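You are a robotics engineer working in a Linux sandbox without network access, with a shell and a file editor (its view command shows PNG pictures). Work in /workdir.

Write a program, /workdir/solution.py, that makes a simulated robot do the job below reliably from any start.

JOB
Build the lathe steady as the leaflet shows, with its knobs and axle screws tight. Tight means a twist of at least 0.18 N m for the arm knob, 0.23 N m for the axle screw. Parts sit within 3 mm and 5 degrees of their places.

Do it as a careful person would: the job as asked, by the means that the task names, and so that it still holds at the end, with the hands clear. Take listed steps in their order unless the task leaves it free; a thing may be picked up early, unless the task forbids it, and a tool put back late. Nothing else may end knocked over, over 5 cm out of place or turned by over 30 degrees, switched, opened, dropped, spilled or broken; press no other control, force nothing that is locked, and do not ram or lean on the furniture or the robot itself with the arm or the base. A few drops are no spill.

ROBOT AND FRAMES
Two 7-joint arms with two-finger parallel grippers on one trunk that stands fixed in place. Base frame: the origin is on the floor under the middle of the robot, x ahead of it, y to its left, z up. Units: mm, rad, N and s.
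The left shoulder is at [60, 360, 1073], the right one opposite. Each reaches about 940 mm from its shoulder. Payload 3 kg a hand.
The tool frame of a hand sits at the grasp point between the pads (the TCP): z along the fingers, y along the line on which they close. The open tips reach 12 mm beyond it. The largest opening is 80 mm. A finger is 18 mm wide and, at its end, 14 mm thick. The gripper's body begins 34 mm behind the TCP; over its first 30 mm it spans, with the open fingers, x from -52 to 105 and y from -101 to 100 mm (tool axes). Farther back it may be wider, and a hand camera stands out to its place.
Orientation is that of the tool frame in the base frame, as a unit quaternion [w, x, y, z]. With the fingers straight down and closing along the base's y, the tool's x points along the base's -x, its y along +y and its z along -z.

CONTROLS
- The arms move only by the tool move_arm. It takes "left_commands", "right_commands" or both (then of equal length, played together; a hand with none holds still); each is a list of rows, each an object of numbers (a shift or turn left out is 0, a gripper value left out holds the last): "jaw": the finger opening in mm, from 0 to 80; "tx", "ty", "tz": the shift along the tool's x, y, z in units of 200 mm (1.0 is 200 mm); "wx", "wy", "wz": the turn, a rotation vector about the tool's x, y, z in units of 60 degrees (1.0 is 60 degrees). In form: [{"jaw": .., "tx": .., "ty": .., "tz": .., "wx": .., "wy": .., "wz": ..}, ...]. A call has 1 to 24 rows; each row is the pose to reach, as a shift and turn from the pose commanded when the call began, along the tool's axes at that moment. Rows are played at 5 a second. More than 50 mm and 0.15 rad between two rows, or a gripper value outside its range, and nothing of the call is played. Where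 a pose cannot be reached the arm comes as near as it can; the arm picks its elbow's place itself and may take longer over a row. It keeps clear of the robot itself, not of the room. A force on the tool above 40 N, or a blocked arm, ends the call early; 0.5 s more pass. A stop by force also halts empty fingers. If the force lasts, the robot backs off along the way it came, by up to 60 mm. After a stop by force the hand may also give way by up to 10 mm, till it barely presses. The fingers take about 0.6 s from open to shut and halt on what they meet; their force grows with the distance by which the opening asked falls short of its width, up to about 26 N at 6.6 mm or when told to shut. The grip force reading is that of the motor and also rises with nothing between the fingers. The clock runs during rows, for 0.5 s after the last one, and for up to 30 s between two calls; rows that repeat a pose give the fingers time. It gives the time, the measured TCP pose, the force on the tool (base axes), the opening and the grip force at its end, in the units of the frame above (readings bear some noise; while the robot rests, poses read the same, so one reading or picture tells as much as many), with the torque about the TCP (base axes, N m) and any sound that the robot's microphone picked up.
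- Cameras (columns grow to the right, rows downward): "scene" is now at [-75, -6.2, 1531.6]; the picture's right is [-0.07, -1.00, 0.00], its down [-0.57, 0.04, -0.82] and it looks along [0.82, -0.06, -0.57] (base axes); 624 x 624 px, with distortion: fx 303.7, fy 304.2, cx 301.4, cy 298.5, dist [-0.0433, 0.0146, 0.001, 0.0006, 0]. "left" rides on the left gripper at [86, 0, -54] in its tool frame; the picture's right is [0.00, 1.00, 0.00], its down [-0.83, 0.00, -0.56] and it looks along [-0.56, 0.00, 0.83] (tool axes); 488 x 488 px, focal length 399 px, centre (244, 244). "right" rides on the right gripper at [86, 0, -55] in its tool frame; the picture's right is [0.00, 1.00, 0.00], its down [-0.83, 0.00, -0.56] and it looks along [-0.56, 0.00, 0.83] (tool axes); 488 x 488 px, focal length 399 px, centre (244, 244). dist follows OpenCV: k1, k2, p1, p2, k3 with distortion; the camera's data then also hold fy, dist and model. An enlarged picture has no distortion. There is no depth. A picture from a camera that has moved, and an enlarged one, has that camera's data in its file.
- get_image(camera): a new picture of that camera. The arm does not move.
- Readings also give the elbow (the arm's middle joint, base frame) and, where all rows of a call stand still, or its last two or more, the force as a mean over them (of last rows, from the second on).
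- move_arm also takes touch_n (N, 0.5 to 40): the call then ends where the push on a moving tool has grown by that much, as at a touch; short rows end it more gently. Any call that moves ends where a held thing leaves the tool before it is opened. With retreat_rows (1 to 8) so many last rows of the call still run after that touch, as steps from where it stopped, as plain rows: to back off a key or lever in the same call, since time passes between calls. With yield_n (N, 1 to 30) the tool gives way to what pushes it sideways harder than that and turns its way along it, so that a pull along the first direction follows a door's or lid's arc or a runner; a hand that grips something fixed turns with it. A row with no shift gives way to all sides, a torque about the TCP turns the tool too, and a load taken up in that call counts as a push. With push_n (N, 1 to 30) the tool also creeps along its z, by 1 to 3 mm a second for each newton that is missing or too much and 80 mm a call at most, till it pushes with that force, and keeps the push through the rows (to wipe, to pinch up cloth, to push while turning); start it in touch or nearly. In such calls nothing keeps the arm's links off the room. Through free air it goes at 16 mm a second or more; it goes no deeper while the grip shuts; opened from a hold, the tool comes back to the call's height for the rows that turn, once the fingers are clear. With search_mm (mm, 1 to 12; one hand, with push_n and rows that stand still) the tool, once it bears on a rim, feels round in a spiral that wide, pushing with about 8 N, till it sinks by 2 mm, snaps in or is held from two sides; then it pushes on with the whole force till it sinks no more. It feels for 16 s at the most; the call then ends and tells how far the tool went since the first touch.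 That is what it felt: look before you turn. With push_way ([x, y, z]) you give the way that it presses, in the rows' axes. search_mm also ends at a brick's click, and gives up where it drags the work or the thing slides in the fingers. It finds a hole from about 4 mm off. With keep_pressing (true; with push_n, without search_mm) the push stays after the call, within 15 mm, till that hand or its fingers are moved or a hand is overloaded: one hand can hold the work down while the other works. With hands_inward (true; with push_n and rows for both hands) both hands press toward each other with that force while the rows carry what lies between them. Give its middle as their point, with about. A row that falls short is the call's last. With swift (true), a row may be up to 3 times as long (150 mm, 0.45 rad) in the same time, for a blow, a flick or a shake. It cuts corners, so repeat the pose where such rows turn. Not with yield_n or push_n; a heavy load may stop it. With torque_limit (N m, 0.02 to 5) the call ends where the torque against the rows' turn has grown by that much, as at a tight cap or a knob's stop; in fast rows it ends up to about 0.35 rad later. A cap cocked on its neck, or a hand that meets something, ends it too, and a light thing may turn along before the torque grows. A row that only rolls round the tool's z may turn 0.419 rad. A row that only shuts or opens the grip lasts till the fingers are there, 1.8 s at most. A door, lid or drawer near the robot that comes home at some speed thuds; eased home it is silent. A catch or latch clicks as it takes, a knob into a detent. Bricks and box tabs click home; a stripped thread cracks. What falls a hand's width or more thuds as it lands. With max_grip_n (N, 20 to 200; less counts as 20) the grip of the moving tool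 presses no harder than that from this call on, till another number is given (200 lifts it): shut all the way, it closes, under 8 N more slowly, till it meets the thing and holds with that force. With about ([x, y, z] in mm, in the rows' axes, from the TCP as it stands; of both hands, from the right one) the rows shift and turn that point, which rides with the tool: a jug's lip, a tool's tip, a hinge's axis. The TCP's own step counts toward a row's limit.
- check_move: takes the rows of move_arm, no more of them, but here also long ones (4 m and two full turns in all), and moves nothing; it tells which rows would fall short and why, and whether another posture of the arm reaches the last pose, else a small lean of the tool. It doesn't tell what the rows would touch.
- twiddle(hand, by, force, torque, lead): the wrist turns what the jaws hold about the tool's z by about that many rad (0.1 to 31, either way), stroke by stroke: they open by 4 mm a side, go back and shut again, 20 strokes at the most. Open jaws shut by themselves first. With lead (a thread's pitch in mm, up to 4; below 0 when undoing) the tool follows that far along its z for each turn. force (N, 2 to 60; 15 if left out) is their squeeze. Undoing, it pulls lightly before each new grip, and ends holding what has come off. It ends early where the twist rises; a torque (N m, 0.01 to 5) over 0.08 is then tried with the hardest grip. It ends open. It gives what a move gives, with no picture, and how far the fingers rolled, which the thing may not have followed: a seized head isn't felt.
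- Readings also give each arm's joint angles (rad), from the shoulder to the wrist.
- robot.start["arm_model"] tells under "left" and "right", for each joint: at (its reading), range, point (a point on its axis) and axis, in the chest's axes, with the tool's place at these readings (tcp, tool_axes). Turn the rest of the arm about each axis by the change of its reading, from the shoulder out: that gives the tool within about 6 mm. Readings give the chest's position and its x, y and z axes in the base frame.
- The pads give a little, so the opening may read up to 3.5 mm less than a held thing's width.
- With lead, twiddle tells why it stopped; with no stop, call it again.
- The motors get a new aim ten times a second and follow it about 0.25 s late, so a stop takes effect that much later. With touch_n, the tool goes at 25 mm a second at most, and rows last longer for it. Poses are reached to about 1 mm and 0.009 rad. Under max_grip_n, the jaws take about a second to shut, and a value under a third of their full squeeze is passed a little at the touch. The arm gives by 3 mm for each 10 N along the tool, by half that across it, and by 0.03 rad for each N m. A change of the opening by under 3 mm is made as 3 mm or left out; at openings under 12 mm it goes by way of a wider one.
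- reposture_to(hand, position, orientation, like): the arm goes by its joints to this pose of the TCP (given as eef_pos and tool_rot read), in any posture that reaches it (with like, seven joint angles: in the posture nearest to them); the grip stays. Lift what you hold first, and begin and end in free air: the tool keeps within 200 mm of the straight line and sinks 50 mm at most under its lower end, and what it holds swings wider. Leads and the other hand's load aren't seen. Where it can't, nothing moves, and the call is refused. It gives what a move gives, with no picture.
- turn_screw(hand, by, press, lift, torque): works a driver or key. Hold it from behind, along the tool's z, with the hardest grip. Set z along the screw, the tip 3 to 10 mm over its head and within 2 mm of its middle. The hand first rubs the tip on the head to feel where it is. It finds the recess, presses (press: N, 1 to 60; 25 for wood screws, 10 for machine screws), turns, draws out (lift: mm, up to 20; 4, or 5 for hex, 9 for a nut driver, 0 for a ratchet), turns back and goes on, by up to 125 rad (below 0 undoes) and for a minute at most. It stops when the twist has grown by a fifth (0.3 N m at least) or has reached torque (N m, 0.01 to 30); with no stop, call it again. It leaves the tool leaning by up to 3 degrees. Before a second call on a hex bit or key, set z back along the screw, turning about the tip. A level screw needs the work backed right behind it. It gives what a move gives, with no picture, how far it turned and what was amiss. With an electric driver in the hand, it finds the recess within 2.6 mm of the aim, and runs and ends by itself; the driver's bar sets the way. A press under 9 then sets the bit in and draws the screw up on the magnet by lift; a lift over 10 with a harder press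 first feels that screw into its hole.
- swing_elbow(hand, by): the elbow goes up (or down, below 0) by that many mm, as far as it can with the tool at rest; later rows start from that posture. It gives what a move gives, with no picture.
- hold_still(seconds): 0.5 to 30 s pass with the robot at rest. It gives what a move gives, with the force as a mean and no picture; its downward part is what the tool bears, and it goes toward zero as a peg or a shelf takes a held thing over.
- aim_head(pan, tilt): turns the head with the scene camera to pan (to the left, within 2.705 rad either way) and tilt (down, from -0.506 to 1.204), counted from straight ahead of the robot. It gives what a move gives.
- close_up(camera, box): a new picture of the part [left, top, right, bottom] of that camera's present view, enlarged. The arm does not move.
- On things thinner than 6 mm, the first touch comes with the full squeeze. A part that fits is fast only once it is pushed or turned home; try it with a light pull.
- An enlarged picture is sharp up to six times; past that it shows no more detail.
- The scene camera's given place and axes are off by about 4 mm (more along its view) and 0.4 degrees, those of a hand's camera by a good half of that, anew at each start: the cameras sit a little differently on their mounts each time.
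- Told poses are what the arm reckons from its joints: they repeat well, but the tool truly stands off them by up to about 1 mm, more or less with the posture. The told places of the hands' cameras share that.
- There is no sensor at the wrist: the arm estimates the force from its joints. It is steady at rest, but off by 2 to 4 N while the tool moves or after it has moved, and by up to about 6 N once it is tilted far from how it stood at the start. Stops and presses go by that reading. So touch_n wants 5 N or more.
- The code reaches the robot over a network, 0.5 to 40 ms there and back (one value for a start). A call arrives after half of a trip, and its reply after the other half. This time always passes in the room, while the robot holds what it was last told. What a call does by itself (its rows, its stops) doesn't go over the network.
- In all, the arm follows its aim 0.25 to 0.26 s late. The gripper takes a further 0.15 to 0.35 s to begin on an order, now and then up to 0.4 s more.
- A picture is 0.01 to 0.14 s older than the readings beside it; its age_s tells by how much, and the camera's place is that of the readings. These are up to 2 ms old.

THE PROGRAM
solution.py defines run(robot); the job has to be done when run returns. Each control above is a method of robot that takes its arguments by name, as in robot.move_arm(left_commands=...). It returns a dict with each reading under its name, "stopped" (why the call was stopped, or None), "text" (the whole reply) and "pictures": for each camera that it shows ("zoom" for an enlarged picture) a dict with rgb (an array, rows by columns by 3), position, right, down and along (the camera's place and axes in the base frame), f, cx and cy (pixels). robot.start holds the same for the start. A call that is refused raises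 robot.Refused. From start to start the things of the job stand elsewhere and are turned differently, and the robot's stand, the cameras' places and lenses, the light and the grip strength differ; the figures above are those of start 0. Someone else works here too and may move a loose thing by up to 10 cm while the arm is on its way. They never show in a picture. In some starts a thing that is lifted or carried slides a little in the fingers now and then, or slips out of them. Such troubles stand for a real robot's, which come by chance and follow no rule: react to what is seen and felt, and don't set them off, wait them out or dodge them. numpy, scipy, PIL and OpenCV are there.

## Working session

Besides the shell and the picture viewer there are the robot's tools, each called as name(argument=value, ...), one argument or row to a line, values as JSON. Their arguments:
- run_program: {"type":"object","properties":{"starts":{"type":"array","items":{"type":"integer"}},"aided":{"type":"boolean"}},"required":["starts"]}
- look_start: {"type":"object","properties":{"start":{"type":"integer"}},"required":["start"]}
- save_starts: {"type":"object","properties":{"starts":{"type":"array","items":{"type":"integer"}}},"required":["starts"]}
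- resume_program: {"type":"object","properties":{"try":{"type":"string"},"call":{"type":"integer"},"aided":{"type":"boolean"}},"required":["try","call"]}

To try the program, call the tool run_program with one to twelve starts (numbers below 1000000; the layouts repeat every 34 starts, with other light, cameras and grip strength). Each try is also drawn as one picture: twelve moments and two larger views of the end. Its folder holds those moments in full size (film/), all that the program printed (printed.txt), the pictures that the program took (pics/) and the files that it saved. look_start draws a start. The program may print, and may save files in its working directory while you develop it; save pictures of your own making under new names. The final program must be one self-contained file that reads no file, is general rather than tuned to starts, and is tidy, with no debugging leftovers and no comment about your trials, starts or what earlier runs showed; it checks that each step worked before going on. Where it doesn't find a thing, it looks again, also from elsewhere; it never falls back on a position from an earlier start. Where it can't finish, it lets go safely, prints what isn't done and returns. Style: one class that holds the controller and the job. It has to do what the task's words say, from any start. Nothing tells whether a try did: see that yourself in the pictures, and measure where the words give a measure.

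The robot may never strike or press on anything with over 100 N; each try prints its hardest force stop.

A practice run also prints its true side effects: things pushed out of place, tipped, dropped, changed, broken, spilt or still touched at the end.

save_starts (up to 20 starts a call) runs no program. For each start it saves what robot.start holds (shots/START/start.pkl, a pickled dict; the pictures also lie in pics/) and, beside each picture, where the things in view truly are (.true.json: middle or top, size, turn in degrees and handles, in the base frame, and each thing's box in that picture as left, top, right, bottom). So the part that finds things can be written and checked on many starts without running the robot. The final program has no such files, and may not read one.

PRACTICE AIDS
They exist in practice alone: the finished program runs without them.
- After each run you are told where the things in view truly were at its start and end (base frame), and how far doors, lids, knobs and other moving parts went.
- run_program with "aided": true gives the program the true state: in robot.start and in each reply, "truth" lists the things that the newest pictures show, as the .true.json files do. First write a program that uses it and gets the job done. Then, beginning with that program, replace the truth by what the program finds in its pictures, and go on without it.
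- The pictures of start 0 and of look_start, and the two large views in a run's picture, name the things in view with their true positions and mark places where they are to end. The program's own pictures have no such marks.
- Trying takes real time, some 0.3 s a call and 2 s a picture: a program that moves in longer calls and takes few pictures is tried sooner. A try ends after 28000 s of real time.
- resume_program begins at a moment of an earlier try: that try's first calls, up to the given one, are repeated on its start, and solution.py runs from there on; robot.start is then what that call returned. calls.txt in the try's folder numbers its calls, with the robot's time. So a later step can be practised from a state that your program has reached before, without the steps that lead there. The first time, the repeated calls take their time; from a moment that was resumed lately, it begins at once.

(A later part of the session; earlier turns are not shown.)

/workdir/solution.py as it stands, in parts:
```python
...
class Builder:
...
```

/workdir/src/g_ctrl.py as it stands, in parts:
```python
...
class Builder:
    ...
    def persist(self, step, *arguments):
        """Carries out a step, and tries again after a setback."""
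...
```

```bash
cd /workdir; sed -n 390,760p src/g_ctrl.py
```

```text
            return (sum(np.where(span < reach, (np.maximum(span - 620, 0) / 180) ** 2, np.inf) for span in spans)
                    + np.linalg.norm(middles - centre_of(thing), axis=1) / 400
                    + 2.0 * (apply(inverse(self.board), middles)[:, 0] < -150))

        rests = resting_places(thing.kind, tilt, self.board, build_up(heights, keep_out), rank)
        plan = plan_setting_down(thing.kind, picks, rests, room, self.bias, lambda rest: sequel(Bag(kind=thing.kind, pose=rest), room))
        return plan and Bag(**vars(plan), thing=thing, index=None)

    def plan_clearing(self, thing, keep_out):
        """A plan that takes a thing out of some solids."""
        plans = (self.plan_detour(thing, tilt, lambda *_: 0.0, keep_out=keep_out) for tilt in REST_TILTS[thing.kind])
        return next(filter(None, plans), None)

    def plans_to_free(self, thing):
        """Plans that make a thing easier to take: its neighbours are moved away, or it is pushed out of its corner."""
        def distance(other):
            return np.linalg.norm(centre_of(other) - centre_of(thing))

        room, choices = margins(self.heights(thing)), grips(thing.kind)
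        neighbours = sorted((other for other in self.loose if 0 < distance(other) < 130), key=distance)
        clearings = (self.plan_clearing(other, [cylinder(130, 0, 2000, centre_of(thing)[:2])]) for other in neighbours)
        if self.pick_cost(thing, choices, margins(self.heights(*self.loose))) < self.pick_cost(thing, choices, room):
            yield from clearings
        push = plan_push(thing, room, self.bias, lambda frame: self.pick_cost(Bag(kind=thing.kind, pose=frame), choices, room))
        yield push and Bag(thing=thing, push=push, index=None)
        yield from clearings

    def plans(self, kind):
        """Moves toward mounting a part, the most direct first: to its seat `index` or, with none, to a better place."""
        things, room = [thing for thing in self.loose if thing.kind == kind], margins(self.heights())
        goals = {index: {hand: stances(hand, twins(kind, self.ring @ seat_of(kind, index, self.fitted)), grips(kind, True),
                                       room, None, self.bias) for hand in HANDS}
                 for index in range(COUNTS[kind]) if (kind, index) not in self.fitted}
        hands = [hand for hand in HANDS if any(goal[hand] for goal in goals.values())]
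        if not hands:
            raise RuntimeError(f"the seat of the {kind} is out of reach")
        options, rooms = {index: [] for index in goals}, [margins(self.heights(thing)) for thing in things]
        for (thing, room), (index, goal) in product(zip(things, rooms), goals.items()):
            plan = self.plan_direct(thing, [goal], room)
            options[index] += [Bag(**vars(plan), thing=thing, index=index)] if plan else []
        yield cheapest(min(filter(None, options.values()), key=len, default=[]))

        def mounting(thing, room):
            return getattr(self.plan_direct(thing, goals.values(), room), "cost", np.inf)

        def handing_over(thing, room):
            return self.pick_cost(thing, grips(kind), room, hands)

        def standing_up(thing, room):
            return self.pick_cost(thing, [grip for grip in grips(kind) if grip.across and -64 < grip.family[0] <= 0], room, hands)

        yield cheapest(filter(None, [self.plan_detour(thing, REST_TILTS[kind][0], mounting, hands) for thing in things]))
        for thing, room in zip(things, rooms):
            if handing_over(thing, room) == np.inf:
                yield self.plan_detour(thing, REST_TILTS[kind][0], handing_over, hands, 900)
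            if kind in ("axle", "knob"):
                yield self.plan_detour(thing, 99 if kind == "axle" else 90, standing_up, hands)
        for thing in things:
            yield from self.plans_to_free(thing)

    def plan(self, kind):
        plan = next(filter(None, self.plans(kind)), None)
        if not plan:
            raise RuntimeError(f"no {kind} can be taken as it lies")
        return plan

    # ------------------------------------------------------------ mounting

    def add(self, kind):
        """Mounts one more part of a kind."""
        self.place_ring()
        for _ in range(10):
            self.search_for(kind)
            plan = self.plan(kind)
            if plan.index is None:
                self.shift(plan)
            elif self.pick(plan.thing, plan.pick):
                self.mount(plan.index, plan.put)
                return
        raise RuntimeError(f"no {kind} could be brought to its seat")

    def mount(self, index, stance):
        """Puts the held part on its seat, lets go and checks it."""
        held, self.attempt = self.held, stance.tool
        hand, kind, rise = held.hand, held.kind, max(stance.grip.rise, THREAD_START.get(held.kind, 0.0))
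        depth = HOLDS[kind].entry - rise
        for _ in range(3):
            self.travel(hand, shifted(stance.tool, UP * (HOLDS[kind].entry - stance.grip.rise + 35)))
            self.see_held()
            seat = seat_of(kind, index, self.fitted)
            shot = self.see_ring(hand)
            local = fit([shot], assembly(self.fitted), self.ring, [0.7, 0.7, 0, 0, 0, 0], 1.5, focus=(*seat[:2, 3], 30))
            ring = local.pose if kind not in BARS and local.match > 0.5 else self.ring
            frame = nearest_twin(kind, ring @ seat, stance.tool @ held.part)
            if self.insert(hand, shifted(frame, UP * rise) @ inverse(held.part), depth, kind):
                break
        else:
            raise RuntimeError(f"the {kind} would not go on its seat")
        if kind == "knob":
            self.stroke(hand, push_n=5)
        self.forget(held.thing)
        frame = self.tool(hand) @ held.part
        self.release(stance.opening)
        self.confirm(hand, kind, index, frame)

    def insert(self, hand, target, depth, kind):
        """Lowers the held part through the last `depth` mm of its way, feeling for the opening. Gives whether it is home."""
        stages = ((depth + 14, 12), (depth + 3, 4), (-1.0, 1.5))
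        if kind == "screw":
            sideways = heading(bearing(target[:3, 2]))
            for offset in (0, 2, -2, 4, -4):
                if self.lower(hand, shifted(target, sideways * offset), 6.0, stages[offset != 0:-1] + ((0.0, 1.5),)) < depth - 4:
                    return True
                self.glide(hand, shifted(self.tool(hand), UP * 10), 5)
            return False
        height = self.lower(hand, target, 8.0, stages)
        if 1.2 + (kind == "knob") < height < depth + 3:
            self.move(hand, [{}] * 3, push_n=15 if kind == "foot" else 10, search_mm=3)
            height = (self.tool(hand) - target)[2, 3]
        return height < 2.2

    def confirm(self, hand, kind, index, frame):
        """Looks, if need be from several sides, whether a part sits on its seat, and notes how."""
        seat, shape = seat_of(kind, index, self.fitted), MODELS[kind]
        rise = 0.0 if (kind, index) in self.tight else THREAD_START.get(kind, 0.0)
        rise = (frame - self.ring @ seat)[2, 3] if kind == "knob" and rise else rise
        self.fitted[kind, index] = nearest_twin(kind, shifted(seat, UP * rise), inverse(self.ring) @ frame)
        if kind == "knob":
            self.fitted[kind, index] = level_pose(seat[:3, 3] + UP * rise, bearing((inverse(self.ring) @ frame)[:3, 0]))
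        above, outward = self.ring[:3, 3] + self.ring[:3, :3] @ seat[:3, 3] + UP * (shape.height + 60), self.tool(hand)
        for yaw in (None, 0, 90, -90):
            if yaw is not None:
                self.travel(hand, tool_pose(above, bearing(above - SHOULDERS[hand]) + deg(yaw)), 70)
            shot, expected = self.see_ring(hand), self.ring @ self.fitted[kind, index]
            shot.screen = build_up(self.bench, solids_of(self.steady()[:-1]))
            found = fit([shot], shape.layers, expected, [3, 3, 0.1, 0, 0, 0.1], 4, shape.middle)
            if found.match > 0.5 and np.linalg.norm((found.pose - self.ring @ self.fitted[kind, index])[:2, 3]) < 2:
                if kind in ("arm", "knob"):
                    self.fitted[kind, index] = inverse(self.ring) @ found.pose
                return
        del self.fitted[kind, index]
        raise RuntimeError(f"the {kind} does not sit on its seat")

    # ------------------------------------------------------------ tightening

    def stroke(self, hand, **options):
        """Turns the held knob clockwise for as far as the wrist goes. Gives whether the twist rose."""
        angle = max(0.05, SIDES[hand] * (self.roll(hand) - ROLL_MIDDLE) + STROKE / 2)
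        turns = np.linspace(0, angle, int(np.ceil(angle / 0.4)) + 1)[1:]
        rows = [{"wz": float(a / deg(60)), "tz": float(PITCH * a / (2 * np.pi) / 200)} for a in turns]
        return self.move(hand, rows, **options)

    def tighten_knob(self, index):
        """Runs a knob down in long strokes, then has it drawn tight."""
        knob = Bag(kind="knob", pose=self.ring @ self.fitted["knob", index])
        room = margins(build_up(self.bench, solids_of([thing for thing in self.steady() if thing.kind != "knob"])))
        stance = cheapest(pick for picks in self.picks(knob, grips("knob", True)[:1], room).values()
                          for pick in picks.values())
        if not stance:
            raise RuntimeError("the knob is out of reach")
        hand = stance.hand
        self.travel(hand, shifted(stance.tool, UP * HOVER), stance.opening)
        shot, seat = self.see_ring(hand), seat_of("knob", index, self.fitted)
        shot.screen, axis = None, self.ring @ self.fitted["knob", index]
        seen = max((fit([shot], MODELS["knob"].layers, axis @ level_pose((0, 0, 0), spin), [0.5, 0.5, 2, 0, 0, 0.15], 3)
                    for spin in deg([0, 20, 40])), key=lambda found: found.match)
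        self.seize(knob, stance, nearest_twin("knob", seen.pose, stance.tool @ stance.grip.part) @ stance.grip.tool)
        self.held, height, floor = None, self.tool(hand)[2, 3], (self.ring @ seat @ stance.grip.tool)[2, 3]
        try:
            for _ in range(12):
                if self.stroke(hand, torque_limit=0.17):
                    break
                self.set_jaw(hand, stance.opening)
                height = max(floor, height - PITCH * STROKE / (2 * np.pi))
                back = deg(60) * np.floor((ROLL_RANGE - 0.1 - SIDES[hand] * (self.roll(hand) - ROLL_MIDDLE)) / deg(60))
                spot, yaw = np.r_[seen.pose[:2, 3], height], attitude(self.tool(hand))[0]
                self.move(hand, [{"wz": float(-a / deg(60))} for a in np.linspace(0, back, int(back / 0.4) + 2)[1:]])
                self.glide(hand, tool_pose(spot, yaw + back))
                self.set_jaw(hand, 0)
            reply = self.call("twiddle", hand=hand, by=12.0, torque=KNOB_TORQUE, lead=PITCH)
        finally:
            self.set_jaw(hand, stance.opening)
            self.withdraw(hand)
        if "torque asked" not in (reply["stopped"] or ""):
            raise RuntimeError("the knob did not draw tight")
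        self.tight.add(("knob", index))
        self.see_ring(hand, 8.0)

    def take_key(self):
        """Draws the key out of its block, with the fingers along its shaft."""
        hand, room = "right", margins(self.heights(self.key))
        for look in (True, False):
            frame = self.key.pose
            outward = frame[:3, 1] * np.sign(frame[0, 1])
            frames = [turned(frame, np.cross(outward, UP) * lean, apply(frame, UP * KEY_GRIP)) for lean in deg(np.arange(0, 5.1, 0.5))]
            grip = key_grip(frame)
            tool = next((tool for tool in frames @ grip.tool if posture(hand, tool)[0] < 708), frames[-1] @ grip.tool)
            if look:
                self.travel(hand, shifted(tool, -tool[:3, 2] * HOVER), 45)
                found = fit_key([self.look(hand)], self.board, frame)
                if found.match < 0.3:
                    raise RuntimeError("the key is not in its block")
                self.key.pose = found.pose
        self.seize(self.key, Bag(hand=hand, grip=grip, opening=45), tool, -tool[:3, 2])
        if self.withdraw(hand, 62, -tool[:3, 2]):
            raise RuntimeError("the key did not come out")

    def tighten_screw(self, index):
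        """Drives a screw home with the key."""
        if self.held is None:
            self.take_key()
        hand = self.held.hand
        for _ in range(7):
            head = apply(self.ring @ self.fitted["screw", index], UP * MODELS["screw"].height)
            yaw = bearing(head - SHOULDERS[hand]) + deg(45)
            self.travel(hand, tool_pose(head + UP * (KEY_GRIP + 35), yaw))
            self.see_held()
            self.see_ring(hand, 8.0)
            head = apply(self.ring @ self.fitted["screw", index], UP * MODELS["screw"].height)
            tool = tool_pose(head, yaw)
            tool = shifted(tool, head - apply(tool, self.held.part[:3, 3]))
            if self.lower(hand, shifted(tool, UP * 6), 6.0, ((14, 8), (0, 3))) > 3:
                raise RuntimeError("the key was stopped above the screw")
            reply = self.call("turn_screw", hand=hand, by=60.0, press=10.0, lift=5.0, torque=SCREW_TORQUE)
            self.withdraw(hand, 30)
            seat = seat_of("screw", index, self.fitted)
            rise = max(0.0, (self.fitted["screw", index] - seat)[2, 3] - PITCH * reply.get("turned", 0) / (2 * np.pi))
            self.fitted["screw", index] = shifted(seat, UP * rise)
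            if "twist" in (reply["stopped"] or ""):
                self.tight.add(("screw", index))
                return
        raise RuntimeError("the screw did not draw tight")

    def return_key(self):
        """Puts the key back into its block as it stood."""
        held = self.held
        hand, up = held.hand, -held.origin.tool[:3, 2]
        for _ in range(3):
            self.travel(hand, shifted(held.origin.tool, up * 75))
            self.see_held()
            board = fit([self.look(hand)], MODELS["board"].layers[2:], self.board, [1, 1, 0, 0, 0, 0], 2).pose
            mouth = apply(board, KEY_BLOCK)
            tool = shifted(held.origin.tool, mouth - apply(held.origin.tool, held.part[:3, 3]) - up * 41)
            height = self.lower(hand, tool, 7.0, ((55, 10), (44, 4), (34, 1.5), (0, 3)), up)
            if 38 < height < 45:
                self.move(hand, [{}] * 3, push_n=8, search_mm=3)
                height = (self.tool(hand) - tool)[:3, 3] @ up
            if height < 8:
                self.release(45, up)
                return
            self.withdraw(hand, 62 - min(height, 45), up)
        raise RuntimeError("the key would not go into its block")

    # ------------------------------------------------------------ the job

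    def place_ring(self):
        """Slides the ring a little, if that is needed to bring all its seats within reach."""
        for _ in range(10):
            if ring_cost(self.ring, 798) < 99:
                return
            fixed = build_up(self.bench, solids_of([self.key]))
            choices, places = [], ring_places(self.ring, self.home, self.board)
            for cost, goal in places[:80]:
                lane = [placed(blend(self.ring, goal, share), solid) for share in (0, 0.33, 0.67, 1) for solid in RING_LANE]
                mask = build_up(np.zeros(MAP_SIZE, np.float32), lane)
                if fixed[mask > 0].max() < self.board[2, 3] + 1:
                    blockers = [thing for thing in self.loose if height_at(mask, apply(thing.pose, MODELS[thing.kind].skin)).any()]
                    choices.append(Bag(cost=cost + 0.7 * len(blockers), goal=goal, lane=lane, blockers=blockers))
            choice = cheapest(choices)
            if not choice:
                raise RuntimeError("the ring has no room to move")
            if choice.blockers:
                plan = self.plan_clearing(choice.blockers[0], choice.lane)
                if not plan:
                    raise RuntimeError("a part is in the ring's way")
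                self.shift(plan)
            else:
                self.slide_ring(choice.goal)
        raise RuntimeError("the ring could not be brought within reach")

    def slide_ring(self, goal):
        others = solids_of([*self.loose, self.key])
        rooms = [margins(build_up(self.bench, others + solids_of([Bag(kind=kind, pose=ring @ frame) for (kind, _), frame in self.fitted.items()])
                                  + solids_of([Bag(kind="ring", pose=ring)])[1:])) for ring in (self.ring, goal)]
        choices = ring_grips()
        plan = cheapest(plan for hand in HANDS for plan in pairings(
            *[stances(hand, ring[None], choices, room, 0.0, self.bias) for ring, room in zip((self.ring, goal), rooms)]))
        if not plan:
            raise RuntimeError("the ring cannot be gripped")
        stance, hand, self.attempt = plan.pick, plan.pick.hand, plan.pick.tool
        self.travel(hand, shifted(stance.tool, UP * HOVER), stance.opening)
        self.see_ring(hand)
        self.seize(Bag(kind="ring"), stance, self.ring @ stance.grip.tool)
        start, self.held = self.ring, None
        stopped = self.play(hand, [blend(start, goal, share) @ stance.grip.tool for share in np.linspace(0, 1, 16)[1:]], touch_n=25)
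        self.ring = shifted(self.tool(hand) @ stance.grip.part, 0)
        self.ring = level_pose(np.r_[self.ring[:2, 3], start[2, 3]], bearing(self.ring[:3, 0]))
        self.set_jaw(hand, stance.opening)
        self.withdraw(hand)
        self.see_ring(hand, 8.0)
        if stopped:
            raise RuntimeError("the ring met something")

    def regroup(self):
        """After a setback: frees the hands and looks again at the ring and at the place where it happened."""
        for hand in HANDS:
            if self.tool(hand)[2, 3] < BENCH_LEVEL + 150:
                self.withdraw(hand)
        if self.board is None:
            return
        if self.held and self.held.kind != "key":
            self.set_down(self.held.origin)
        if self.held:
            return
        stations = self.tour(self.stations_near(self.ring, self.ring if self.attempt is None else self.attempt))
        found = fit(sum(stations, []), assembly(self.fitted), self.ring, [5, 5, 0, 0, 0, 0.05], 10, slack=SLACK)
        if found.match > 0.45:
            self.ring = found.pose
        else:
            self.seek_ring()
        self.take_stock(stations)

    def persist(self, step, *arguments):
        """Carries out a step, and tries again after a setback."""
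        for _ in range(6):
            try:
                if self.unsure:
                    self.regroup()
                    self.unsure = False
                return step(*arguments)
            except (RuntimeError, self.robot.Refused) as setback:
                print("Setback:", setback)
                self.unsure = True
                self.flops += [] if self.attempt is None else [self.attempt]
        raise RuntimeError("too many setbacks")

    def build(self):
        self.persist(self.get_bearings)
        for kind in ORDER:
            for _ in range(COUNTS[kind]):
                self.persist(self.add, kind)
                if kind == "knob":
                    self.persist(self.tighten_knob, list(self.fitted)[-1][1])
        for index in range(len(STUDS)):
            self.persist(self.tighten_screw, index)
        self.persist(self.return_key)

    def wind_up(self):
        """Puts back what is still held and takes the hands away."""
        if self.held:
            self.persist(self.return_key if self.held.kind == "key" else self.regroup)
        for hand in HANDS:
            self.travel(hand, PARKED[hand], 80)

    def undone(self):
        wanted = [(kind, index) for kind in ORDER for index in range(COUNTS[kind])]
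        return ([f"{kind} {index + 1} is not mounted" for kind, index in wanted if (kind, index) not in self.fitted]
                + [f"{kind} {index + 1} is not tight" for kind, index in self.fitted
                   if kind in THREAD_START and (kind, index) not in self.tight]
                + [f"the {self.held.kind} is not put back" for _ in [self.held] if self.held])


def run(robot):
    builder = Builder(robot)
    for stage in (builder.build, builder.wind_up):
        try:
            stage()
        except (RuntimeError, robot.Refused) as trouble:
            print("Giving up:", trouble)
    print("Not done: " + "; ".join(builder.undone()) if builder.undone() else "The lathe steady is built.")
```

```bash
cd /workdir; cat devtail.py mk.sh mocks.sh dbg.py last.sh; cat mock.py
```

```text
# ======== development logging (not part of the final program)
import sys, time, traceback, pickle
LOG = open('log.txt', 'w')
np.set_printoptions(precision=2, suppress=True, linewidth=220)
DEV = Bag(depth=0, calls=0, b=None, truth={}, pics=0, t0=time.time())
def log(*a):
    t = DEV.b.state['t'] if DEV.b else 0
    print('%4d %6.1f %s' % (DEV.calls, t, ' ' * DEV.depth) + ' '.join(str(x) for x in a), file=LOG, flush=True)
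def desc(F):
    return '%s tilt%.1f>%d yaw%.1f' % (F[:3, 3].round(1), np.degrees(tilt_of(F)), np.degrees(bearing(F[:3, 2])), np.degrees(bearing(F[:3, 0])))
def tdesc(F):
    yaw, lean = attitude(F)
    return '%s yaw%d lean%d>%d' % (F[:3, 3].round(1), np.degrees(yaw), np.degrees(np.linalg.norm(lean)), np.degrees(bearing(lean)))
def short(x):
    if isinstance(x, np.ndarray) and x.shape == (4, 4): return tdesc(x) if x[2, 2] < -0.2 else desc(x)
    if isinstance(x, Bag):
        if hasattr(x, 'push'): return 'PLAN PUSH cost %.1f | %s | %s %s -> %s' % (x.push.cost, short(x.thing), x.push.hand, tdesc(x.push.tool), x.push.end[:3, 3].round())
        if hasattr(x, 'pick'): return 'PLAN idx %s cost %.1f | %s | pick %s | put %s' % (getattr(x, 'index', '?'), x.cost, short(getattr(x, 'thing', '')), short(x.pick), short(x.put))
        if hasattr(x, 'grip') and hasattr(x, 'tool'): return '%s %s g%s%s open%d' % (x.hand, tdesc(x.tool), x.grip.family, x.grip.tool[:3, 3].round(1), x.opening)
        if hasattr(x, 'pose'): return '%s %s m%.2f' % (getattr(x, 'kind', ''), desc(x.pose), getattr(x, 'merit', 0))
        return ''
    if isinstance(x, float): return '%.2f' % x
    if isinstance(x, (list, tuple)): return ''
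    return str(x) if isinstance(x, (str, int, bool, np.floating, np.bool_)) else ''
def traced(name, args=True, result=True):
    inner = getattr(Builder, name)
    def outer(self, *a, **k):
        DEV.b = self
        if args: log('>' + name, *[short(x) for x in a[:args if args is not True else None]])
        DEV.depth += 1; t = time.process_time()
        try: r = inner(self, *a, **k)
        except Exception as e:
            if not getattr(e, 'told', 0): log('!!', name, repr(e)); e.told = 1
            raise
        finally: DEV.depth -= 1
        if result and r is not None: log('<' + name, short(r), '(%.0fs)' % (time.process_time() - t) if time.process_time() - t > 3 else '')
        return r
    setattr(Builder, name, outer)
for n in 'get_bearings slide_ring add regroup tighten_knob tighten_screw take_key return_key wind_up seek_ring calibrate'.split(): traced(n)
for n in 'pick set_down mount push'.split(): traced(n, 1 if n == 'mount' else 0)
traced('confirm', 0); traced('plan', 0); traced('plan_clearing', 0); traced('insert', 0)
_call = Builder.call
def call(self, control, **k):
    DEV.b = self
    try: r = _call(self, control, **k)
    except self.robot.Refused as e: log('REFUSED', control, e); raise
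    DEV.calls += 1
    if r.get('truth'):
        DEV.truth = r['truth']
    hand = k.get('hand') or ('left' if 'left_commands' in k else 'right')
    if r['stopped'] or control in ('twiddle', 'turn_screw', 'swing_elbow') or 'search_mm' in k or 'push_n' in k:
        extra = [l for l in r['text'].split('\n') if not l.startswith(('stopped', 'stops so', 't:', 'left_', 'right_', 'chest', 'head')) and 'joints allow' not in l and 'truth' not in l]
        log('*', control, {a: b for a, b in k.items() if 'commands' not in a and a != 'hand'}, tdesc(self.tool(hand)), 'F', r.get(hand + '_wrist_force'), 'Tz', r.get(hand + '_ft_torque', [0] * 3)[2], 'w', self.jaw(hand), str(r['stopped'])[:110], extra or '')
    return r
Builder.call = call
_lower = Builder.lower
def lower(self, hand, target, *a, **k):
    r = _lower(self, hand, target, *a, **k); e = inverse(target) @ self.tool(hand)
    log('lower', hand, 'off', (self.tool(hand) - target)[:3, 3], 'rot %.1f' % np.degrees(np.linalg.norm(turn_vector(e[:3, :3]))), 'F', self.state[hand + '_wrist_force'], 'str %d' % posture(hand, target)[0]); return r
Builder.lower = lower
_jaw = Builder.set_jaw
def set_jaw(self, hand, opening):
    _jaw(self, hand, opening)
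    if opening == 0: log('shut', self.jaw(hand))
Builder.set_jaw = set_jaw
NAMES = {'steady foot': 'foot', 'slotted arm': 'arm', 'clamp washer': 'washer', 'brass axle': 'axle', 'steady wheel': 'wheel', 'arm knob': 'knob', 'axle screw': 'screw', 'steady ring': 'ring'}
def overlay(shots, layers, F, tag, focus=None):
    s = shots[0]; im = np.ascontiguousarray(s.image.astype(np.uint8))
    for u in project(s, apply(F, outline(s, layers, F, 4, focus)[0])): im[int(u[1] + .5), int(u[0] + .5)] = (255, 0, 255)
    cv2.imwrite('f%04d_%s.jpg' % (DEV.calls, tag), im[..., ::-1], [cv2.IMWRITE_JPEG_QUALITY, 92])
_fit = fit
def fit(shots, layers, frame, *a, **k):
    r = _fit(shots, layers, frame, *a, **k); who = sys._getframe(1).f_code.co_name
    if who in ('see_ring', 'see_held', 'mount', 'confirm', 'regroup', 'get_bearings', 'return_key', 'fit_key') or who == '<genexpr>' and sys._getframe(2).f_code.co_name == 'tighten_knob':
        log('fit', who, 'd', (r.pose - frame)[:3, 3], 'r', np.degrees(turn_vector(r.pose[:3, :3] @ frame[:3, :3].T)).round(1), 'match %.2f/%d' % (r.match, r.seen))
        if len(shots) == 1 and who not in ('mount', '<genexpr>'): overlay(shots, layers, r.pose, who)
    return r
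_examine = examine
def examine(kind, shots, frame, ground, reach):
    r = _examine(kind, shots, frame, ground, reach)
    if sys._getframe(1).f_code.co_name == 'see_loose':
        log('seen', short(r), 'd', centre_of(r) - apply(frame, MODELS[kind].middle)); overlay(shots, MODELS[kind].layers, r.pose, 'pick')
    return r
_stock = Builder.take_stock
def take_stock(self, stations):
    r = _stock(self, stations); log('stock: ring', desc(self.ring), 'key', desc(self.key.pose), 'missing', {k: self.missing(k) for k in COUNTS if self.missing(k)})
    for k in COUNTS: log('   ', k, *['%s t%d m%.2f;' % (centre_of(t).round().astype(int), np.degrees(tilt_of(t.pose)), t.merit) for t in self.loose if t.kind == k])
    return r
Builder.take_stock = take_stock
_persist = Builder.persist
def persist(self, step, *a):
    r = _persist(self, step, *a)
    state = {k: v for k, v in vars(self).items() if k not in ('robot', 'state', 'bench')}
    state['bench'] = self.bench.astype(np.float16) if not hasattr(DEV, 'saved') or DEV.saved is not self.bench else None; DEV.saved = self.bench
    pickle.dump(state, open('state%04d.pkl' % DEV.calls, 'wb'))
    return r
Builder.persist = persist
_run = run
def run(robot):
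    try: _run(robot)
    except Exception: log(traceback.format_exc()); raise
    finally:
        log('END undone', DEV.b.undone(), 'real %.0f' % (time.time() - DEV.t0), 'cpu %.0f' % time.process_time())
cat src/[a-g]_*.py devtail.py $1 > solution.py
export OMP_NUM_THREADS=1
echo "$@" | tr ' ' '\n' | xargs -P2 -I{} sh -c 'timeout 500 python3 mock.py {} > /tmp/o{}.txt 2>&1'
for n in "$@"; do echo "== $n relays $(grep -c 'idx None' /tmp/mock$n/log.txt)"; grep -E "MOCK (COL|UNR)|!!|END|Trace|Error" /tmp/mock$n/log.txt | cut -c1-200 | head -${MAXL:-12}; tail -3 /tmp/o$n.txt | grep -v -E "Setback|built|Not done|Giving"; done
exec(open('/workdir/dev.py').read())
import pickle,time
np.set_printoptions(precision=2,suppress=True,linewidth=220)
def state(d,k=-1):
    b=Builder.__new__(Builder); fs=sorted(glob.glob(d+'/state*.pkl')); fs=fs[:k+1 or None]
    for f in fs:
        s=pickle.load(open(f,'rb')); B=s.pop('bench'); vars(b).update(s)
        if B is not None: b.bench=B.astype(np.float32)
    b.bench=np.maximum(bench_heights(b.board),np.where(b.bench>bench_heights(b.board)+2,b.bench,0))
    return b
def top(b,c,r=90,k=2):
    H=b.heights(); x,y=(c[:2]-MAP_CORNER).astype(int); P=H[x-r:x+r,y-r:y+r][::-1,::-1]
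    return cv2.resize(cv2.applyColorMap(np.clip((P-735)*5,0,255).astype(np.uint8),cv2.COLORMAP_TURBO)[...,::-1],None,fx=k,fy=k,interpolation=0)
def why(b,kind):
    ims=[]
    for t in [t for t in b.loose if t.kind==kind]:
        room=margins(b.heights(t)); P=b.picks(t,lambda h:grips(kind),room)
        print(kind,centre_of(t),'tilt %.0f>%.0f'%(np.degrees(tilt_of(t.pose)),np.degrees(bearing(t.pose[:3,2]))),{h:sorted({p.grip.family for p in v.values()}) for h,v in P.items()})
        ims.append(top(b,centre_of(t)))
    room=margins(b.heights())
    for i in range(COUNTS[kind]):
        if (kind,i) not in b.fitted:
            F=b.ring@seat_of(kind,i,b.fitted); print('  seat',i,F[:3,3],{h:len(stances(h,twins(kind,F),grips(kind,True),room)) for h in HANDS})
    return ims
d=$(ls -d runs/* | sort | tail -1); echo $d; cat $d/log.txt | cut -c1-${1:-420}
"""offline mock: python3 mock.py N [tail]"""
import sys,os,glob,pickle
N=sys.argv[1]; os.makedirs(f'/tmp/mock{N}',exist_ok=True); os.chdir(f'/tmp/mock{N}'); os.system('rm -f *.jpg *.pkl')
for f in sorted(glob.glob('/workdir/src/[a-g]_*.py'))+['/workdir/devtail.py']+sys.argv[2:]: exec(compile(open(f).read(),f,'exec'))
M0=pose([86,0,-54.5],np.array([[0,1,0],[-.8274,0,-.5616],[-.5616,0,.8274]]).T)
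COL=dict(board=[(108,116,116),(228,205,180),(228,205,180)],ring=[(238,222,205),(135,98,85),(190,190,190)],arm=[(232,165,135)],foot=[(228,200,140)],washer=[(240,240,240)],knob=[(190,160,80),(45,45,50)],axle=[(200,170,70)],wheel=[(235,130,65)],screw=[(15,15,15)],key=[(30,30,30),(60,110,200)])
def pad_edges(shot,mount): return []
class Robot:
    class Refused(Exception): pass
    def __init__(s,S):
        s.board=S.board; s.ring=S.ring; s.key=S.key; s.things=[*S.things,S.key]; s.t=0; s.rng=np.random.default_rng(0)
        s.T={'left':tool_pose([585,112,1073],0),'right':tool_pose([526,-287,994],0)}; s.jaw={h:80. for h in HANDS}; s.held={h:None for h in HANDS}; s.on={}
        s.bench=bench_heights(s.board); s.start=s.reply(); s.start['pictures']={h:s.render(h) for h in HANDS}
    def reply(s,stopped=None,**k):
        r=dict(t=s.t,stopped=stopped,text='',**k)
        for h in HANDS:
            r[h+'_eef_pos']=s.T[h][:3,3].round(1).tolist(); r[h+'_tool_rot']=np.roll(Rotation.from_matrix(s.T[h][:3,:3]).as_quat(),1).round(4).tolist()
            r[h+'_gripper_width']=s.jaw[h]; r[h+'_joint angles']=[0]*6+[float(posture(h,s.T[h])[2])]; r[h+'_wrist_force']=[0,0,0]
        return r
    def render(s,h,box=None):
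        box=box or [0,0,488,488]; k=488/(box[2]-box[0]); assert 0<=box[0]<box[2]<=488 and 0<=box[1]<box[3]<=488,box
        c=Bag(frame=s.T[h]@M0,f=399*k*2,centre=(244-np.array(box[:2]))*k*2-.5); im=np.full((976,976,3),(226,216,214),np.uint8); items=[]
        for t in [Bag(kind='board',pose=s.board),s.ring,*s.things]:
            for part,col in zip(MODELS[t.kind].layers,COL[t.kind]):
                for so in part.solids:
                    P=apply(t.pose,so.cloud); items.append((P[:,2].max()-(14 if t.kind=='ring' and so.half[0]<5 else 0),P,col))
                    if t.kind=='ring' and so.half[0]<5: Q=P.copy(); Q[:,2]=np.maximum(Q[:,2],Q[:,2].max()-6); items.append((P[:,2].max(),Q,col))
                top=max(i[0] for i in items[-len(part.solids):])
                for P,n in part.marks:
                    P=apply(t.pose,P)
                    if (c.frame[:3,3]-P[0])@(t.pose[:3,:3]@n)>0: items.append((top+.01,P,COL['board'][0] if t.kind=='ring' else (40,35,30)))
        for b in finger_blocks(s.jaw[h]-1): items.append((1e4,apply(s.T[h],b.cloud),(128,128,128)))
        for _,P,col in sorted(items,key=lambda i:i[0]):
            if ((P-c.frame[:3,3])@c.frame[:3,2]).min()<5:
                if P[:,2].max()>s.board[2,3]+1: continue
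                G=np.stack(np.meshgrid(np.linspace(0,1,41),np.linspace(0,1,41)),-1).reshape(-1,2); P=P[0]+G[:,:1]*(P[1]-P[0])+G[:,1:]*(P[3]-P[0]); P=P[((P-c.frame[:3,3])@c.frame[:3,2])>30]
                if not len(P): continue
            u=project(c,P)
            if np.abs(u).max()>2900:
                H=u[hull(u)].astype(np.float32); a,u=cv2.intersectConvexConvex(H,np.float32([[-50,-50],[1030,-50],[1030,1030],[-50,1030]]))
                if u is None: continue
                u=u[:,0]
            paint(im,u,col)
        im=cv2.resize(im,(488,488),interpolation=cv2.INTER_AREA); im=np.clip(im+s.rng.normal(0,1.5,im.shape),0,255).astype(np.uint8); F=c.frame
        return dict(rgb=im,position=F[:3,3],right=F[:3,0],down=F[:3,1],along=F[:3,2],f=399*k,cx=(244-box[0])*k,cy=(244-box[1])*k)
    def get_image(s,camera): return s.reply(pictures={camera:s.render(camera)})
    def close_up(s,camera,box): return s.reply(pictures={'zoom':s.render(camera,box)})
    def swing_elbow(s,hand,by): return s.reply()
    def twiddle(s,hand,**k): s.t+=15; s.drop(hand); s.jaw[hand]=35.; return s.reply('the twist at the wrist rose to the torque asked for')
    def turn_screw(s,hand,**k):
        tip=s.key.pose[:3,3]; t=min([t for t in s.things if t.kind=='screw'],key=lambda t:np.linalg.norm(apply(t.pose,UP*42)-tip)); log('MOCK tip',tip-apply(t.pose,UP*42))
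        d=min(2.,t.pose[2,3]-s.ring.pose[2,3]-18.5); t.pose=shifted(t.pose,-UP*d); s.on[id(t)]=(t,inverse(s.ring.pose)@t.pose); s.t+=55
        return s.reply('the twist has grown' if d<2 else None,turned=d*6.28)
    def seats(s,kind): return [s.ring.pose@seat_of(kind,i,{}) for i in range(COUNTS[kind])]
    def drop(s,h):
        if not s.held[h]: return
        t=s.held[h][0]; s.held[h]=None
        if t.kind in('ring','key'): log('MOCK drop',t.kind,desc(t.pose)); return
        for F in s.seats(t.kind):
            e=(t.pose-F)[:3,3]
            if np.hypot(*e[:2])<3 and e[2]<HOLDS[t.kind].entry:
                if t.kind!='knob': log('MOCK seat',t.kind,e,'tilt %.1f'%np.degrees(tilt_of(t.pose)))
                t.pose=shifted(nearest_twin(t.kind,F,t.pose) if t.kind!='knob' else level_pose(F[:3,3],bearing(t.pose[:3,0])),UP*(max(0,e[2]) if t.kind=='knob' else THREAD_START.get(t.kind,0))); s.on[id(t)]=(t,inverse(s.ring.pose)@t.pose); return
        F=t.pose; t.pose=lowered(t.kind,levelled(t.kind,F),terrain(s.bench)); log('MOCK rest',t.kind,'fall %.1f'%(F-t.pose)[2,3],'tilt %.1f'%np.degrees(tilt_of(F)))
    def move_arm(s,left_commands=None,right_commands=None,**k):
        h,rows=('left',left_commands) if left_commands else ('right',right_commands); assert 0<len(rows)<=24
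        import json; json.dumps([rows,k]); A=last=s.T[h]; frames=[]
        for r in rows:
            F=A@pose([200*r.get(a,0) for a in ROW_KEYS[:3]],turn([deg(60)*r.get(a,0) for a in ROW_KEYS[3:]])); D=inverse(last)@F; w=turn_vector(D[:3,:3])
            if np.linalg.norm(D[:3,3])>50 or np.linalg.norm(w)>(.419 if np.hypot(*w[:2])<1e-6 else .15) or not 0<=r.get('jaw',0)<=80: raise s.Refused('row too long %s %s'%(D[:3,3],w))
            frames.append(F); last=F
        busy=[x[0] for x in s.held.values() if x]; busy+=[u for u,_ in s.on.values()] if any(b is s.ring for b in busy) else []; H=build_up(s.bench,solids_of([t for t in [s.ring,*s.things] if not any(t is b for b in busy)])); hit=0; stop=None
        for r,F in zip(rows,frames):
            s.t+=.2; st,bend,q=posture(h,F)
            if st>716 or abs(q-posture(h,s.T[h])[2])>3 or abs(q-ROLL_MIDDLE)>ROLL_RANGE: log('MOCK UNREACHABLE',tdesc(F),st,q)
            step=(F-s.T[h])[:3,3]; s.T[h]=F
            if s.jaw[h]==0 and abs(step[2])<.3 and 0<np.linalg.norm(step)<5:
                for t in s.things:
                    if headroom(build_up(np.zeros(MAP_SIZE,np.float32),solids_of([t])),F,fingers(0,0))<-1: t.pose=shifted(t.pose,step*[1,1,0]); t.pose=lowered(t.kind,t.pose,terrain(s.bench)); log('MOCK pushed',t.kind,centre_of(t))
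                continue
            if s.held[h]:
                t,G=s.held[h]; t.pose=F@G
                if t.kind=='ring':
                    for u,Q in s.on.values(): u.pose=t.pose@Q
                if t.kind=='knob' and 'torque_limit' in k and t.pose[2,3]<s.ring.pose[2,3]+39.05: stop='the torque grew'; break
            if r.get('jaw',1)>0 and 'jaw' in r: s.drop(h); s.jaw[h]=r['jaw']
            elif 'jaw' in r and s.jaw[h]==0: pass
            elif 'jaw' in r and not s.held[h]:
                w=s.jaw[h]/2; s.jaw[h]=0.
                for t in [*s.things,s.ring]:
                    P=apply(inverse(F)@t.pose,MODELS[t.kind].skin); P=P[(np.abs(P[:,0])<9)&(P[:,2]<12)&(P[:,2]>-6)&(np.abs(P[:,1])<w)]
                    if len(P) and np.ptp(P[:,1])>2:
                        G=inverse(F)@t.pose
                        if t.kind!='ring': G[1,3]-=(P[:,1].max()+P[:,1].min())/2
                        s.held[h]=(t,G); s.jaw[h]=(58 if t.kind=='ring' else round(np.ptp(P[:,1]),1))-1; s.on.pop(id(t),0); break
                continue
            if r.get('jaw',1)==0: continue
            m=headroom(H,F,np.vstack([HAND,fingers(s.jaw[h]+2,s.jaw[h]+2)]))
            if m<-.3 and not s.held[h] and r.get('jaw',0): continue
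            hit=min(hit,m)
        if hit<-.3: log('MOCK COLLISION %.1f'%hit,tdesc(s.T[h]))
        s.t+=.5; return s.reply(stop)
run(Robot(pickle.load(open(f'/workdir/pics/scene{N}.pkl','rb'))))
```

```bash
cd /workdir
mkdir -p tails; cat > tails/part1.py <<'E'

def build(self):
    self.persist(self.get_bearings)
    for kind, n in (("foot", 1), ("arm", 3), ("washer", 1), ("knob", 1)):
        for _ in range(n):
            self.persist(self.add, kind)
    self.persist(self.tighten_knob, list(self.fitted)[-1][1])
Builder.build = build
E
./mk.sh tails/part1.py; python3 -c "import ast;ast.parse(open('solution.py').read())"
```

```text
bash: ./mk.sh: Permission denied
```

run_program(
  starts=[0,12,14,16],
)

```text
start 0: the program ran to its end; ended at 62 s after 62 calls; force stops 0; side effects: none; picture: runs/023_start0/film.png
truly, at the start (base frame, mm): steady ring middle [755.0, -50.0, 772.0], turned -90.0 degrees; steady foot middle [804.0, 264.0, 764.0], turned 89.0 degrees; slotted arm middle [629.0, 373.0, 752.0], turned 88.0 degrees; clamp washer middle [592.0, 214.0, 750.0], turned 93.0 degrees; brass axle middle [751.0, -444.0, 764.0], turned -178.0 degrees; steady wheel middle [608.0, -292.0, 758.0], turned 27.0 degrees; slotted arm middle [695.0, 275.0, 755.0], turned -90.0 degrees; clamp washer middle [900.0, 260.0, 753.0], turned -52.0 degrees; brass axle middle [831.0, -323.0, 764.0], turned 82.0 degrees; steady wheel middle [719.0, -496.0, 749.0], turned 165.0 degrees; slotted arm middle [755.0, 275.0, 755.0], turned -90.0 degrees; clamp washer middle [811.0, 132.0, 753.0], turned -50.0 degrees; brass axle middle [826.0, -280.0, 764.0], turned -69.0 degrees; steady wheel middle [736.0, -310.0, 758.0], turned -134.0 degrees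; arm knob middle [882.0, 332.0, 760.0], turned -11.0 degrees; axle screw middle [790.0, -481.0, 746.0], turned 155.0 degrees
truly, at the end (base frame, mm): steady ring middle [755.0, -50.0, 772.0], turned -90.0 degrees; steady foot middle [804.0, 264.0, 764.0], turned 89.0 degrees; slotted arm middle [629.0, 373.0, 752.0], turned 88.0 degrees; clamp washer middle [592.0, 214.0, 750.0], turned 93.0 degrees; brass axle middle [751.0, -444.0, 764.0], turned -178.0 degrees; steady wheel middle [608.0, -292.0, 758.0], turned 27.0 degrees; slotted arm middle [695.0, 275.0, 755.0], turned -90.0 degrees; clamp washer middle [900.0, 260.0, 753.0], turned -52.0 degrees; brass axle middle [831.0, -323.0, 764.0], turned 82.0 degrees; steady wheel middle [719.0, -496.0, 749.0], turned 165.0 degrees; slotted arm middle [755.0, 275.0, 755.0], turned -90.0 degrees; clamp washer middle [811.0, 132.0, 753.0], turned -50.0 degrees; brass axle middle [826.0, -280.0, 764.0], turned -69.0 degrees; steady wheel middle [736.0, -310.0, 758.0], turned -134.0 degrees; arm knob middle [882.0, 332.0, 760.0], turned -11.0 degrees; axle screw middle [790.0, -481.0, 746.0], turned 155.0 degrees
[751.7 -64.2 750.9] -90.0 0.97
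miss right [ 630.51137817 -571.72897882 1115.58767617] [ 3.09115336 -0.58609189 -1.51074702]

start 12: the program ran to its end; ended at 62 s after 62 calls; force stops 0; side effects: none; picture: runs/023_start12/film.png
truly, at the start (base frame, mm): steady ring middle [755.0, -51.0, 772.0], turned -90.0 degrees; steady foot middle [815.0, 275.0, 764.0], turned -90.0 degrees; slotted arm middle [635.0, 275.0, 755.0], turned -90.0 degrees; clamp washer middle [878.0, 123.0, 753.0], turned 47.0 degrees; brass axle middle [828.0, -309.0, 764.0], turned 136.0 degrees; steady wheel middle [625.0, -280.0, 758.0], turned -59.0 degrees; slotted arm middle [695.0, 275.0, 755.0], turned -90.0 degrees; clamp washer middle [601.0, 91.0, 753.0], turned -165.0 degrees; brass axle middle [668.0, -492.0, 755.0], turned -144.0 degrees; steady wheel middle [705.0, -272.0, 758.0], turned -90.0 degrees; slotted arm middle [830.0, 388.0, 751.0], turned 27.0 degrees; clamp washer middle [787.0, 156.0, 753.0], turned -111.0 degrees; brass axle middle [661.0, -369.0, 764.0], turned -161.0 degrees; steady wheel middle [775.0, -300.0, 758.0], turned -62.0 degrees; arm knob middle [756.0, 267.0, 760.0], turned -142.0 degrees; axle screw middle [723.0, -436.0, 755.0], turned 28.0 degrees
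truly, at the end (base frame, mm): steady ring middle [755.0, -51.0, 772.0], turned -90.0 degrees; steady foot middle [815.0, 275.0, 764.0], turned -90.0 degrees; slotted arm middle [635.0, 275.0, 755.0], turned -90.0 degrees; clamp washer middle [878.0, 123.0, 753.0], turned 47.0 degrees; brass axle middle [828.0, -309.0, 764.0], turned 136.0 degrees; steady wheel middle [625.0, -280.0, 758.0], turned -59.0 degrees; slotted arm middle [695.0, 275.0, 755.0], turned -90.0 degrees; clamp washer middle [601.0, 91.0, 753.0], turned -165.0 degrees; brass axle middle [668.0, -492.0, 755.0], turned -144.0 degrees; steady wheel middle [705.0, -272.0, 758.0], turned -90.0 degrees; slotted arm middle [830.0, 388.0, 751.0], turned 27.0 degrees; clamp washer middle [787.0, 156.0, 753.0], turned -111.0 degrees; brass axle middle [661.0, -369.0, 764.0], turned -161.0 degrees; steady wheel middle [775.0, -300.0, 758.0], turned -62.0 degrees; arm knob middle [756.0, 267.0, 760.0], turned -142.0 degrees; axle screw middle [723.0, -436.0, 755.0], turned 28.0 degrees
[752.4 -61.1 746. ] -90.2 0.97
miss right [ 500. -420. 1040.] [ 1.4705134   2.12447077 -2.09623813]

start 14: the program ran to its end; ended at 63 s after 62 calls; force stops 0; side effects: none; picture: runs/023_start14/film.png
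truly, at the start (base frame, mm): steady ring middle [755.0, -50.0, 772.0], turned -90.0 degrees; steady foot middle [814.0, 173.0, 764.0], turned 78.0 degrees; slotted arm middle [626.0, 357.0, 754.0], turned 79.0 degrees; clamp washer middle [604.0, 119.0, 753.0], turned -173.0 degrees; brass axle middle [797.0, -395.0, 764.0], turned -171.0 degrees; steady wheel middle [629.0, -301.0, 758.0], turned 128.0 degrees; slotted arm middle [701.0, 292.0, 755.0], turned 103.0 degrees; clamp washer middle [722.0, 134.0, 753.0], turned -150.0 degrees; brass axle middle [853.0, -482.0, 748.0], turned -25.0 degrees; steady wheel middle [705.0, -272.0, 758.0], turned -90.0 degrees; slotted arm middle [755.0, 275.0, 755.0], turned -90.0 degrees; clamp washer middle [597.0, 33.0, 752.0], turned -18.0 degrees; brass axle middle [811.0, -476.0, 748.0], turned -5.0 degrees; steady wheel middle [764.0, -302.0, 758.0], turned 1.0 degrees; arm knob middle [825.0, 372.0, 751.0], turned 144.0 degrees; axle screw middle [618.0, -377.0, 755.0], turned 109.0 degrees
truly, at the end (base frame, mm): steady ring middle [755.0, -50.0, 772.0], turned -90.0 degrees; steady foot middle [814.0, 173.0, 764.0], turned 78.0 degrees; slotted arm middle [626.0, 357.0, 754.0], turned 79.0 degrees; clamp washer middle [604.0, 119.0, 753.0], turned -173.0 degrees; brass axle middle [797.0, -395.0, 764.0], turned -171.0 degrees; steady wheel middle [629.0, -301.0, 758.0], turned 128.0 degrees; slotted arm middle [701.0, 292.0, 755.0], turned 103.0 degrees; clamp washer middle [722.0, 134.0, 753.0], turned -150.0 degrees; brass axle middle [853.0, -482.0, 748.0], turned -25.0 degrees; steady wheel middle [705.0, -272.0, 758.0], turned -90.0 degrees; slotted arm middle [755.0, 275.0, 755.0], turned -90.0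 degrees; clamp washer middle [597.0, 33.0, 752.0], turned -18.0 degrees; brass axle middle [811.0, -476.0, 748.0], turned -5.0 degrees; steady wheel middle [764.0, -302.0, 758.0], turned 1.0 degrees; arm knob middle [825.0, 372.0, 751.0], turned 144.0 degrees; axle screw middle [618.0, -377.0, 755.0], turned 109.0 degrees
[755.7 -64.7 749.6] -89.9 0.98

start 16: the program ran to its end; ended at 62 s after 62 calls; force stops 0; side effects: none; picture: runs/023_start16/film.png
truly, at the start (base frame, mm): steady ring middle [755.0, -50.0, 772.0], turned -90.0 degrees; steady foot middle [811.0, 254.0, 764.0], turned -82.0 degrees; slotted arm middle [693.0, 395.0, 746.0], turned 4.0 degrees; clamp washer middle [821.0, 153.0, 753.0], turned -108.0 degrees; brass axle middle [816.0, -414.0, 764.0], turned 28.0 degrees; steady wheel middle [645.0, -463.0, 754.0], turned -142.0 degrees; slotted arm middle [695.0, 275.0, 755.0], turned -90.0 degrees; clamp washer middle [773.0, 164.0, 753.0], turned -76.0 degrees; brass axle middle [854.0, -268.0, 764.0], turned -155.0 degrees; steady wheel middle [717.0, -300.0, 758.0], turned 44.0 degrees; slotted arm middle [755.0, 275.0, 755.0], turned -90.0 degrees; clamp washer middle [592.0, 292.0, 750.0], turned 5.0 degrees; brass axle middle [703.0, -477.0, 755.0], turned 176.0 degrees; steady wheel middle [763.0, -503.0, 749.0], turned -53.0 degrees; arm knob middle [860.0, 277.0, 760.0], turned -89.0 degrees; axle screw middle [855.0, -459.0, 750.0], turned -107.0 degrees
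truly, at the end (base frame, mm): steady ring middle [755.0, -50.0, 772.0], turned -90.0 degrees; steady foot middle [811.0, 254.0, 764.0], turned -82.0 degrees; slotted arm middle [693.0, 395.0, 746.0], turned 4.0 degrees; clamp washer middle [821.0, 153.0, 753.0], turned -108.0 degrees; brass axle middle [816.0, -414.0, 764.0], turned 28.0 degrees; steady wheel middle [645.0, -463.0, 754.0], turned -142.0 degrees; slotted arm middle [695.0, 275.0, 755.0], turned -90.0 degrees; clamp washer middle [773.0, 164.0, 753.0], turned -76.0 degrees; brass axle middle [854.0, -268.0, 764.0], turned -155.0 degrees; steady wheel middle [717.0, -300.0, 758.0], turned 44.0 degrees; slotted arm middle [755.0, 275.0, 755.0], turned -90.0 degrees; clamp washer middle [592.0, 292.0, 750.0], turned 5.0 degrees; brass axle middle [703.0, -477.0, 755.0], turned 176.0 degrees; steady wheel middle [763.0, -503.0, 749.0], turned -53.0 degrees; arm knob middle [860.0, 277.0, 760.0], turned -89.0 degrees; axle screw middle [855.0, -459.0, 750.0], turned -107.0 degrees
[754.2 -62.3 749.2] -89.9 0.97
```

```bash
cd /workdir; chmod +x *.sh; ./mk.sh tails/part1.py && python3 -c "import ast;ast.parse(open('solution.py').read())" && tail -12 solution.py; wc -l solution.py
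```

```text
    try: _run(robot)
    except Exception: log(traceback.format_exc()); raise
    finally:
        log('END undone', DEV.b.undone(), 'real %.0f' % (time.time() - DEV.t0), 'cpu %.0f' % time.process_time())

def build(self):
    self.persist(self.get_bearings)
    for kind, n in (("foot", 1), ("arm", 3), ("washer", 1), ("knob", 1)):
        for _ in range(n):
            self.persist(self.add, kind)
    self.persist(self.tighten_knob, list(self.fitted)[-1][1])
Builder.build = build
2032 solution.py
```

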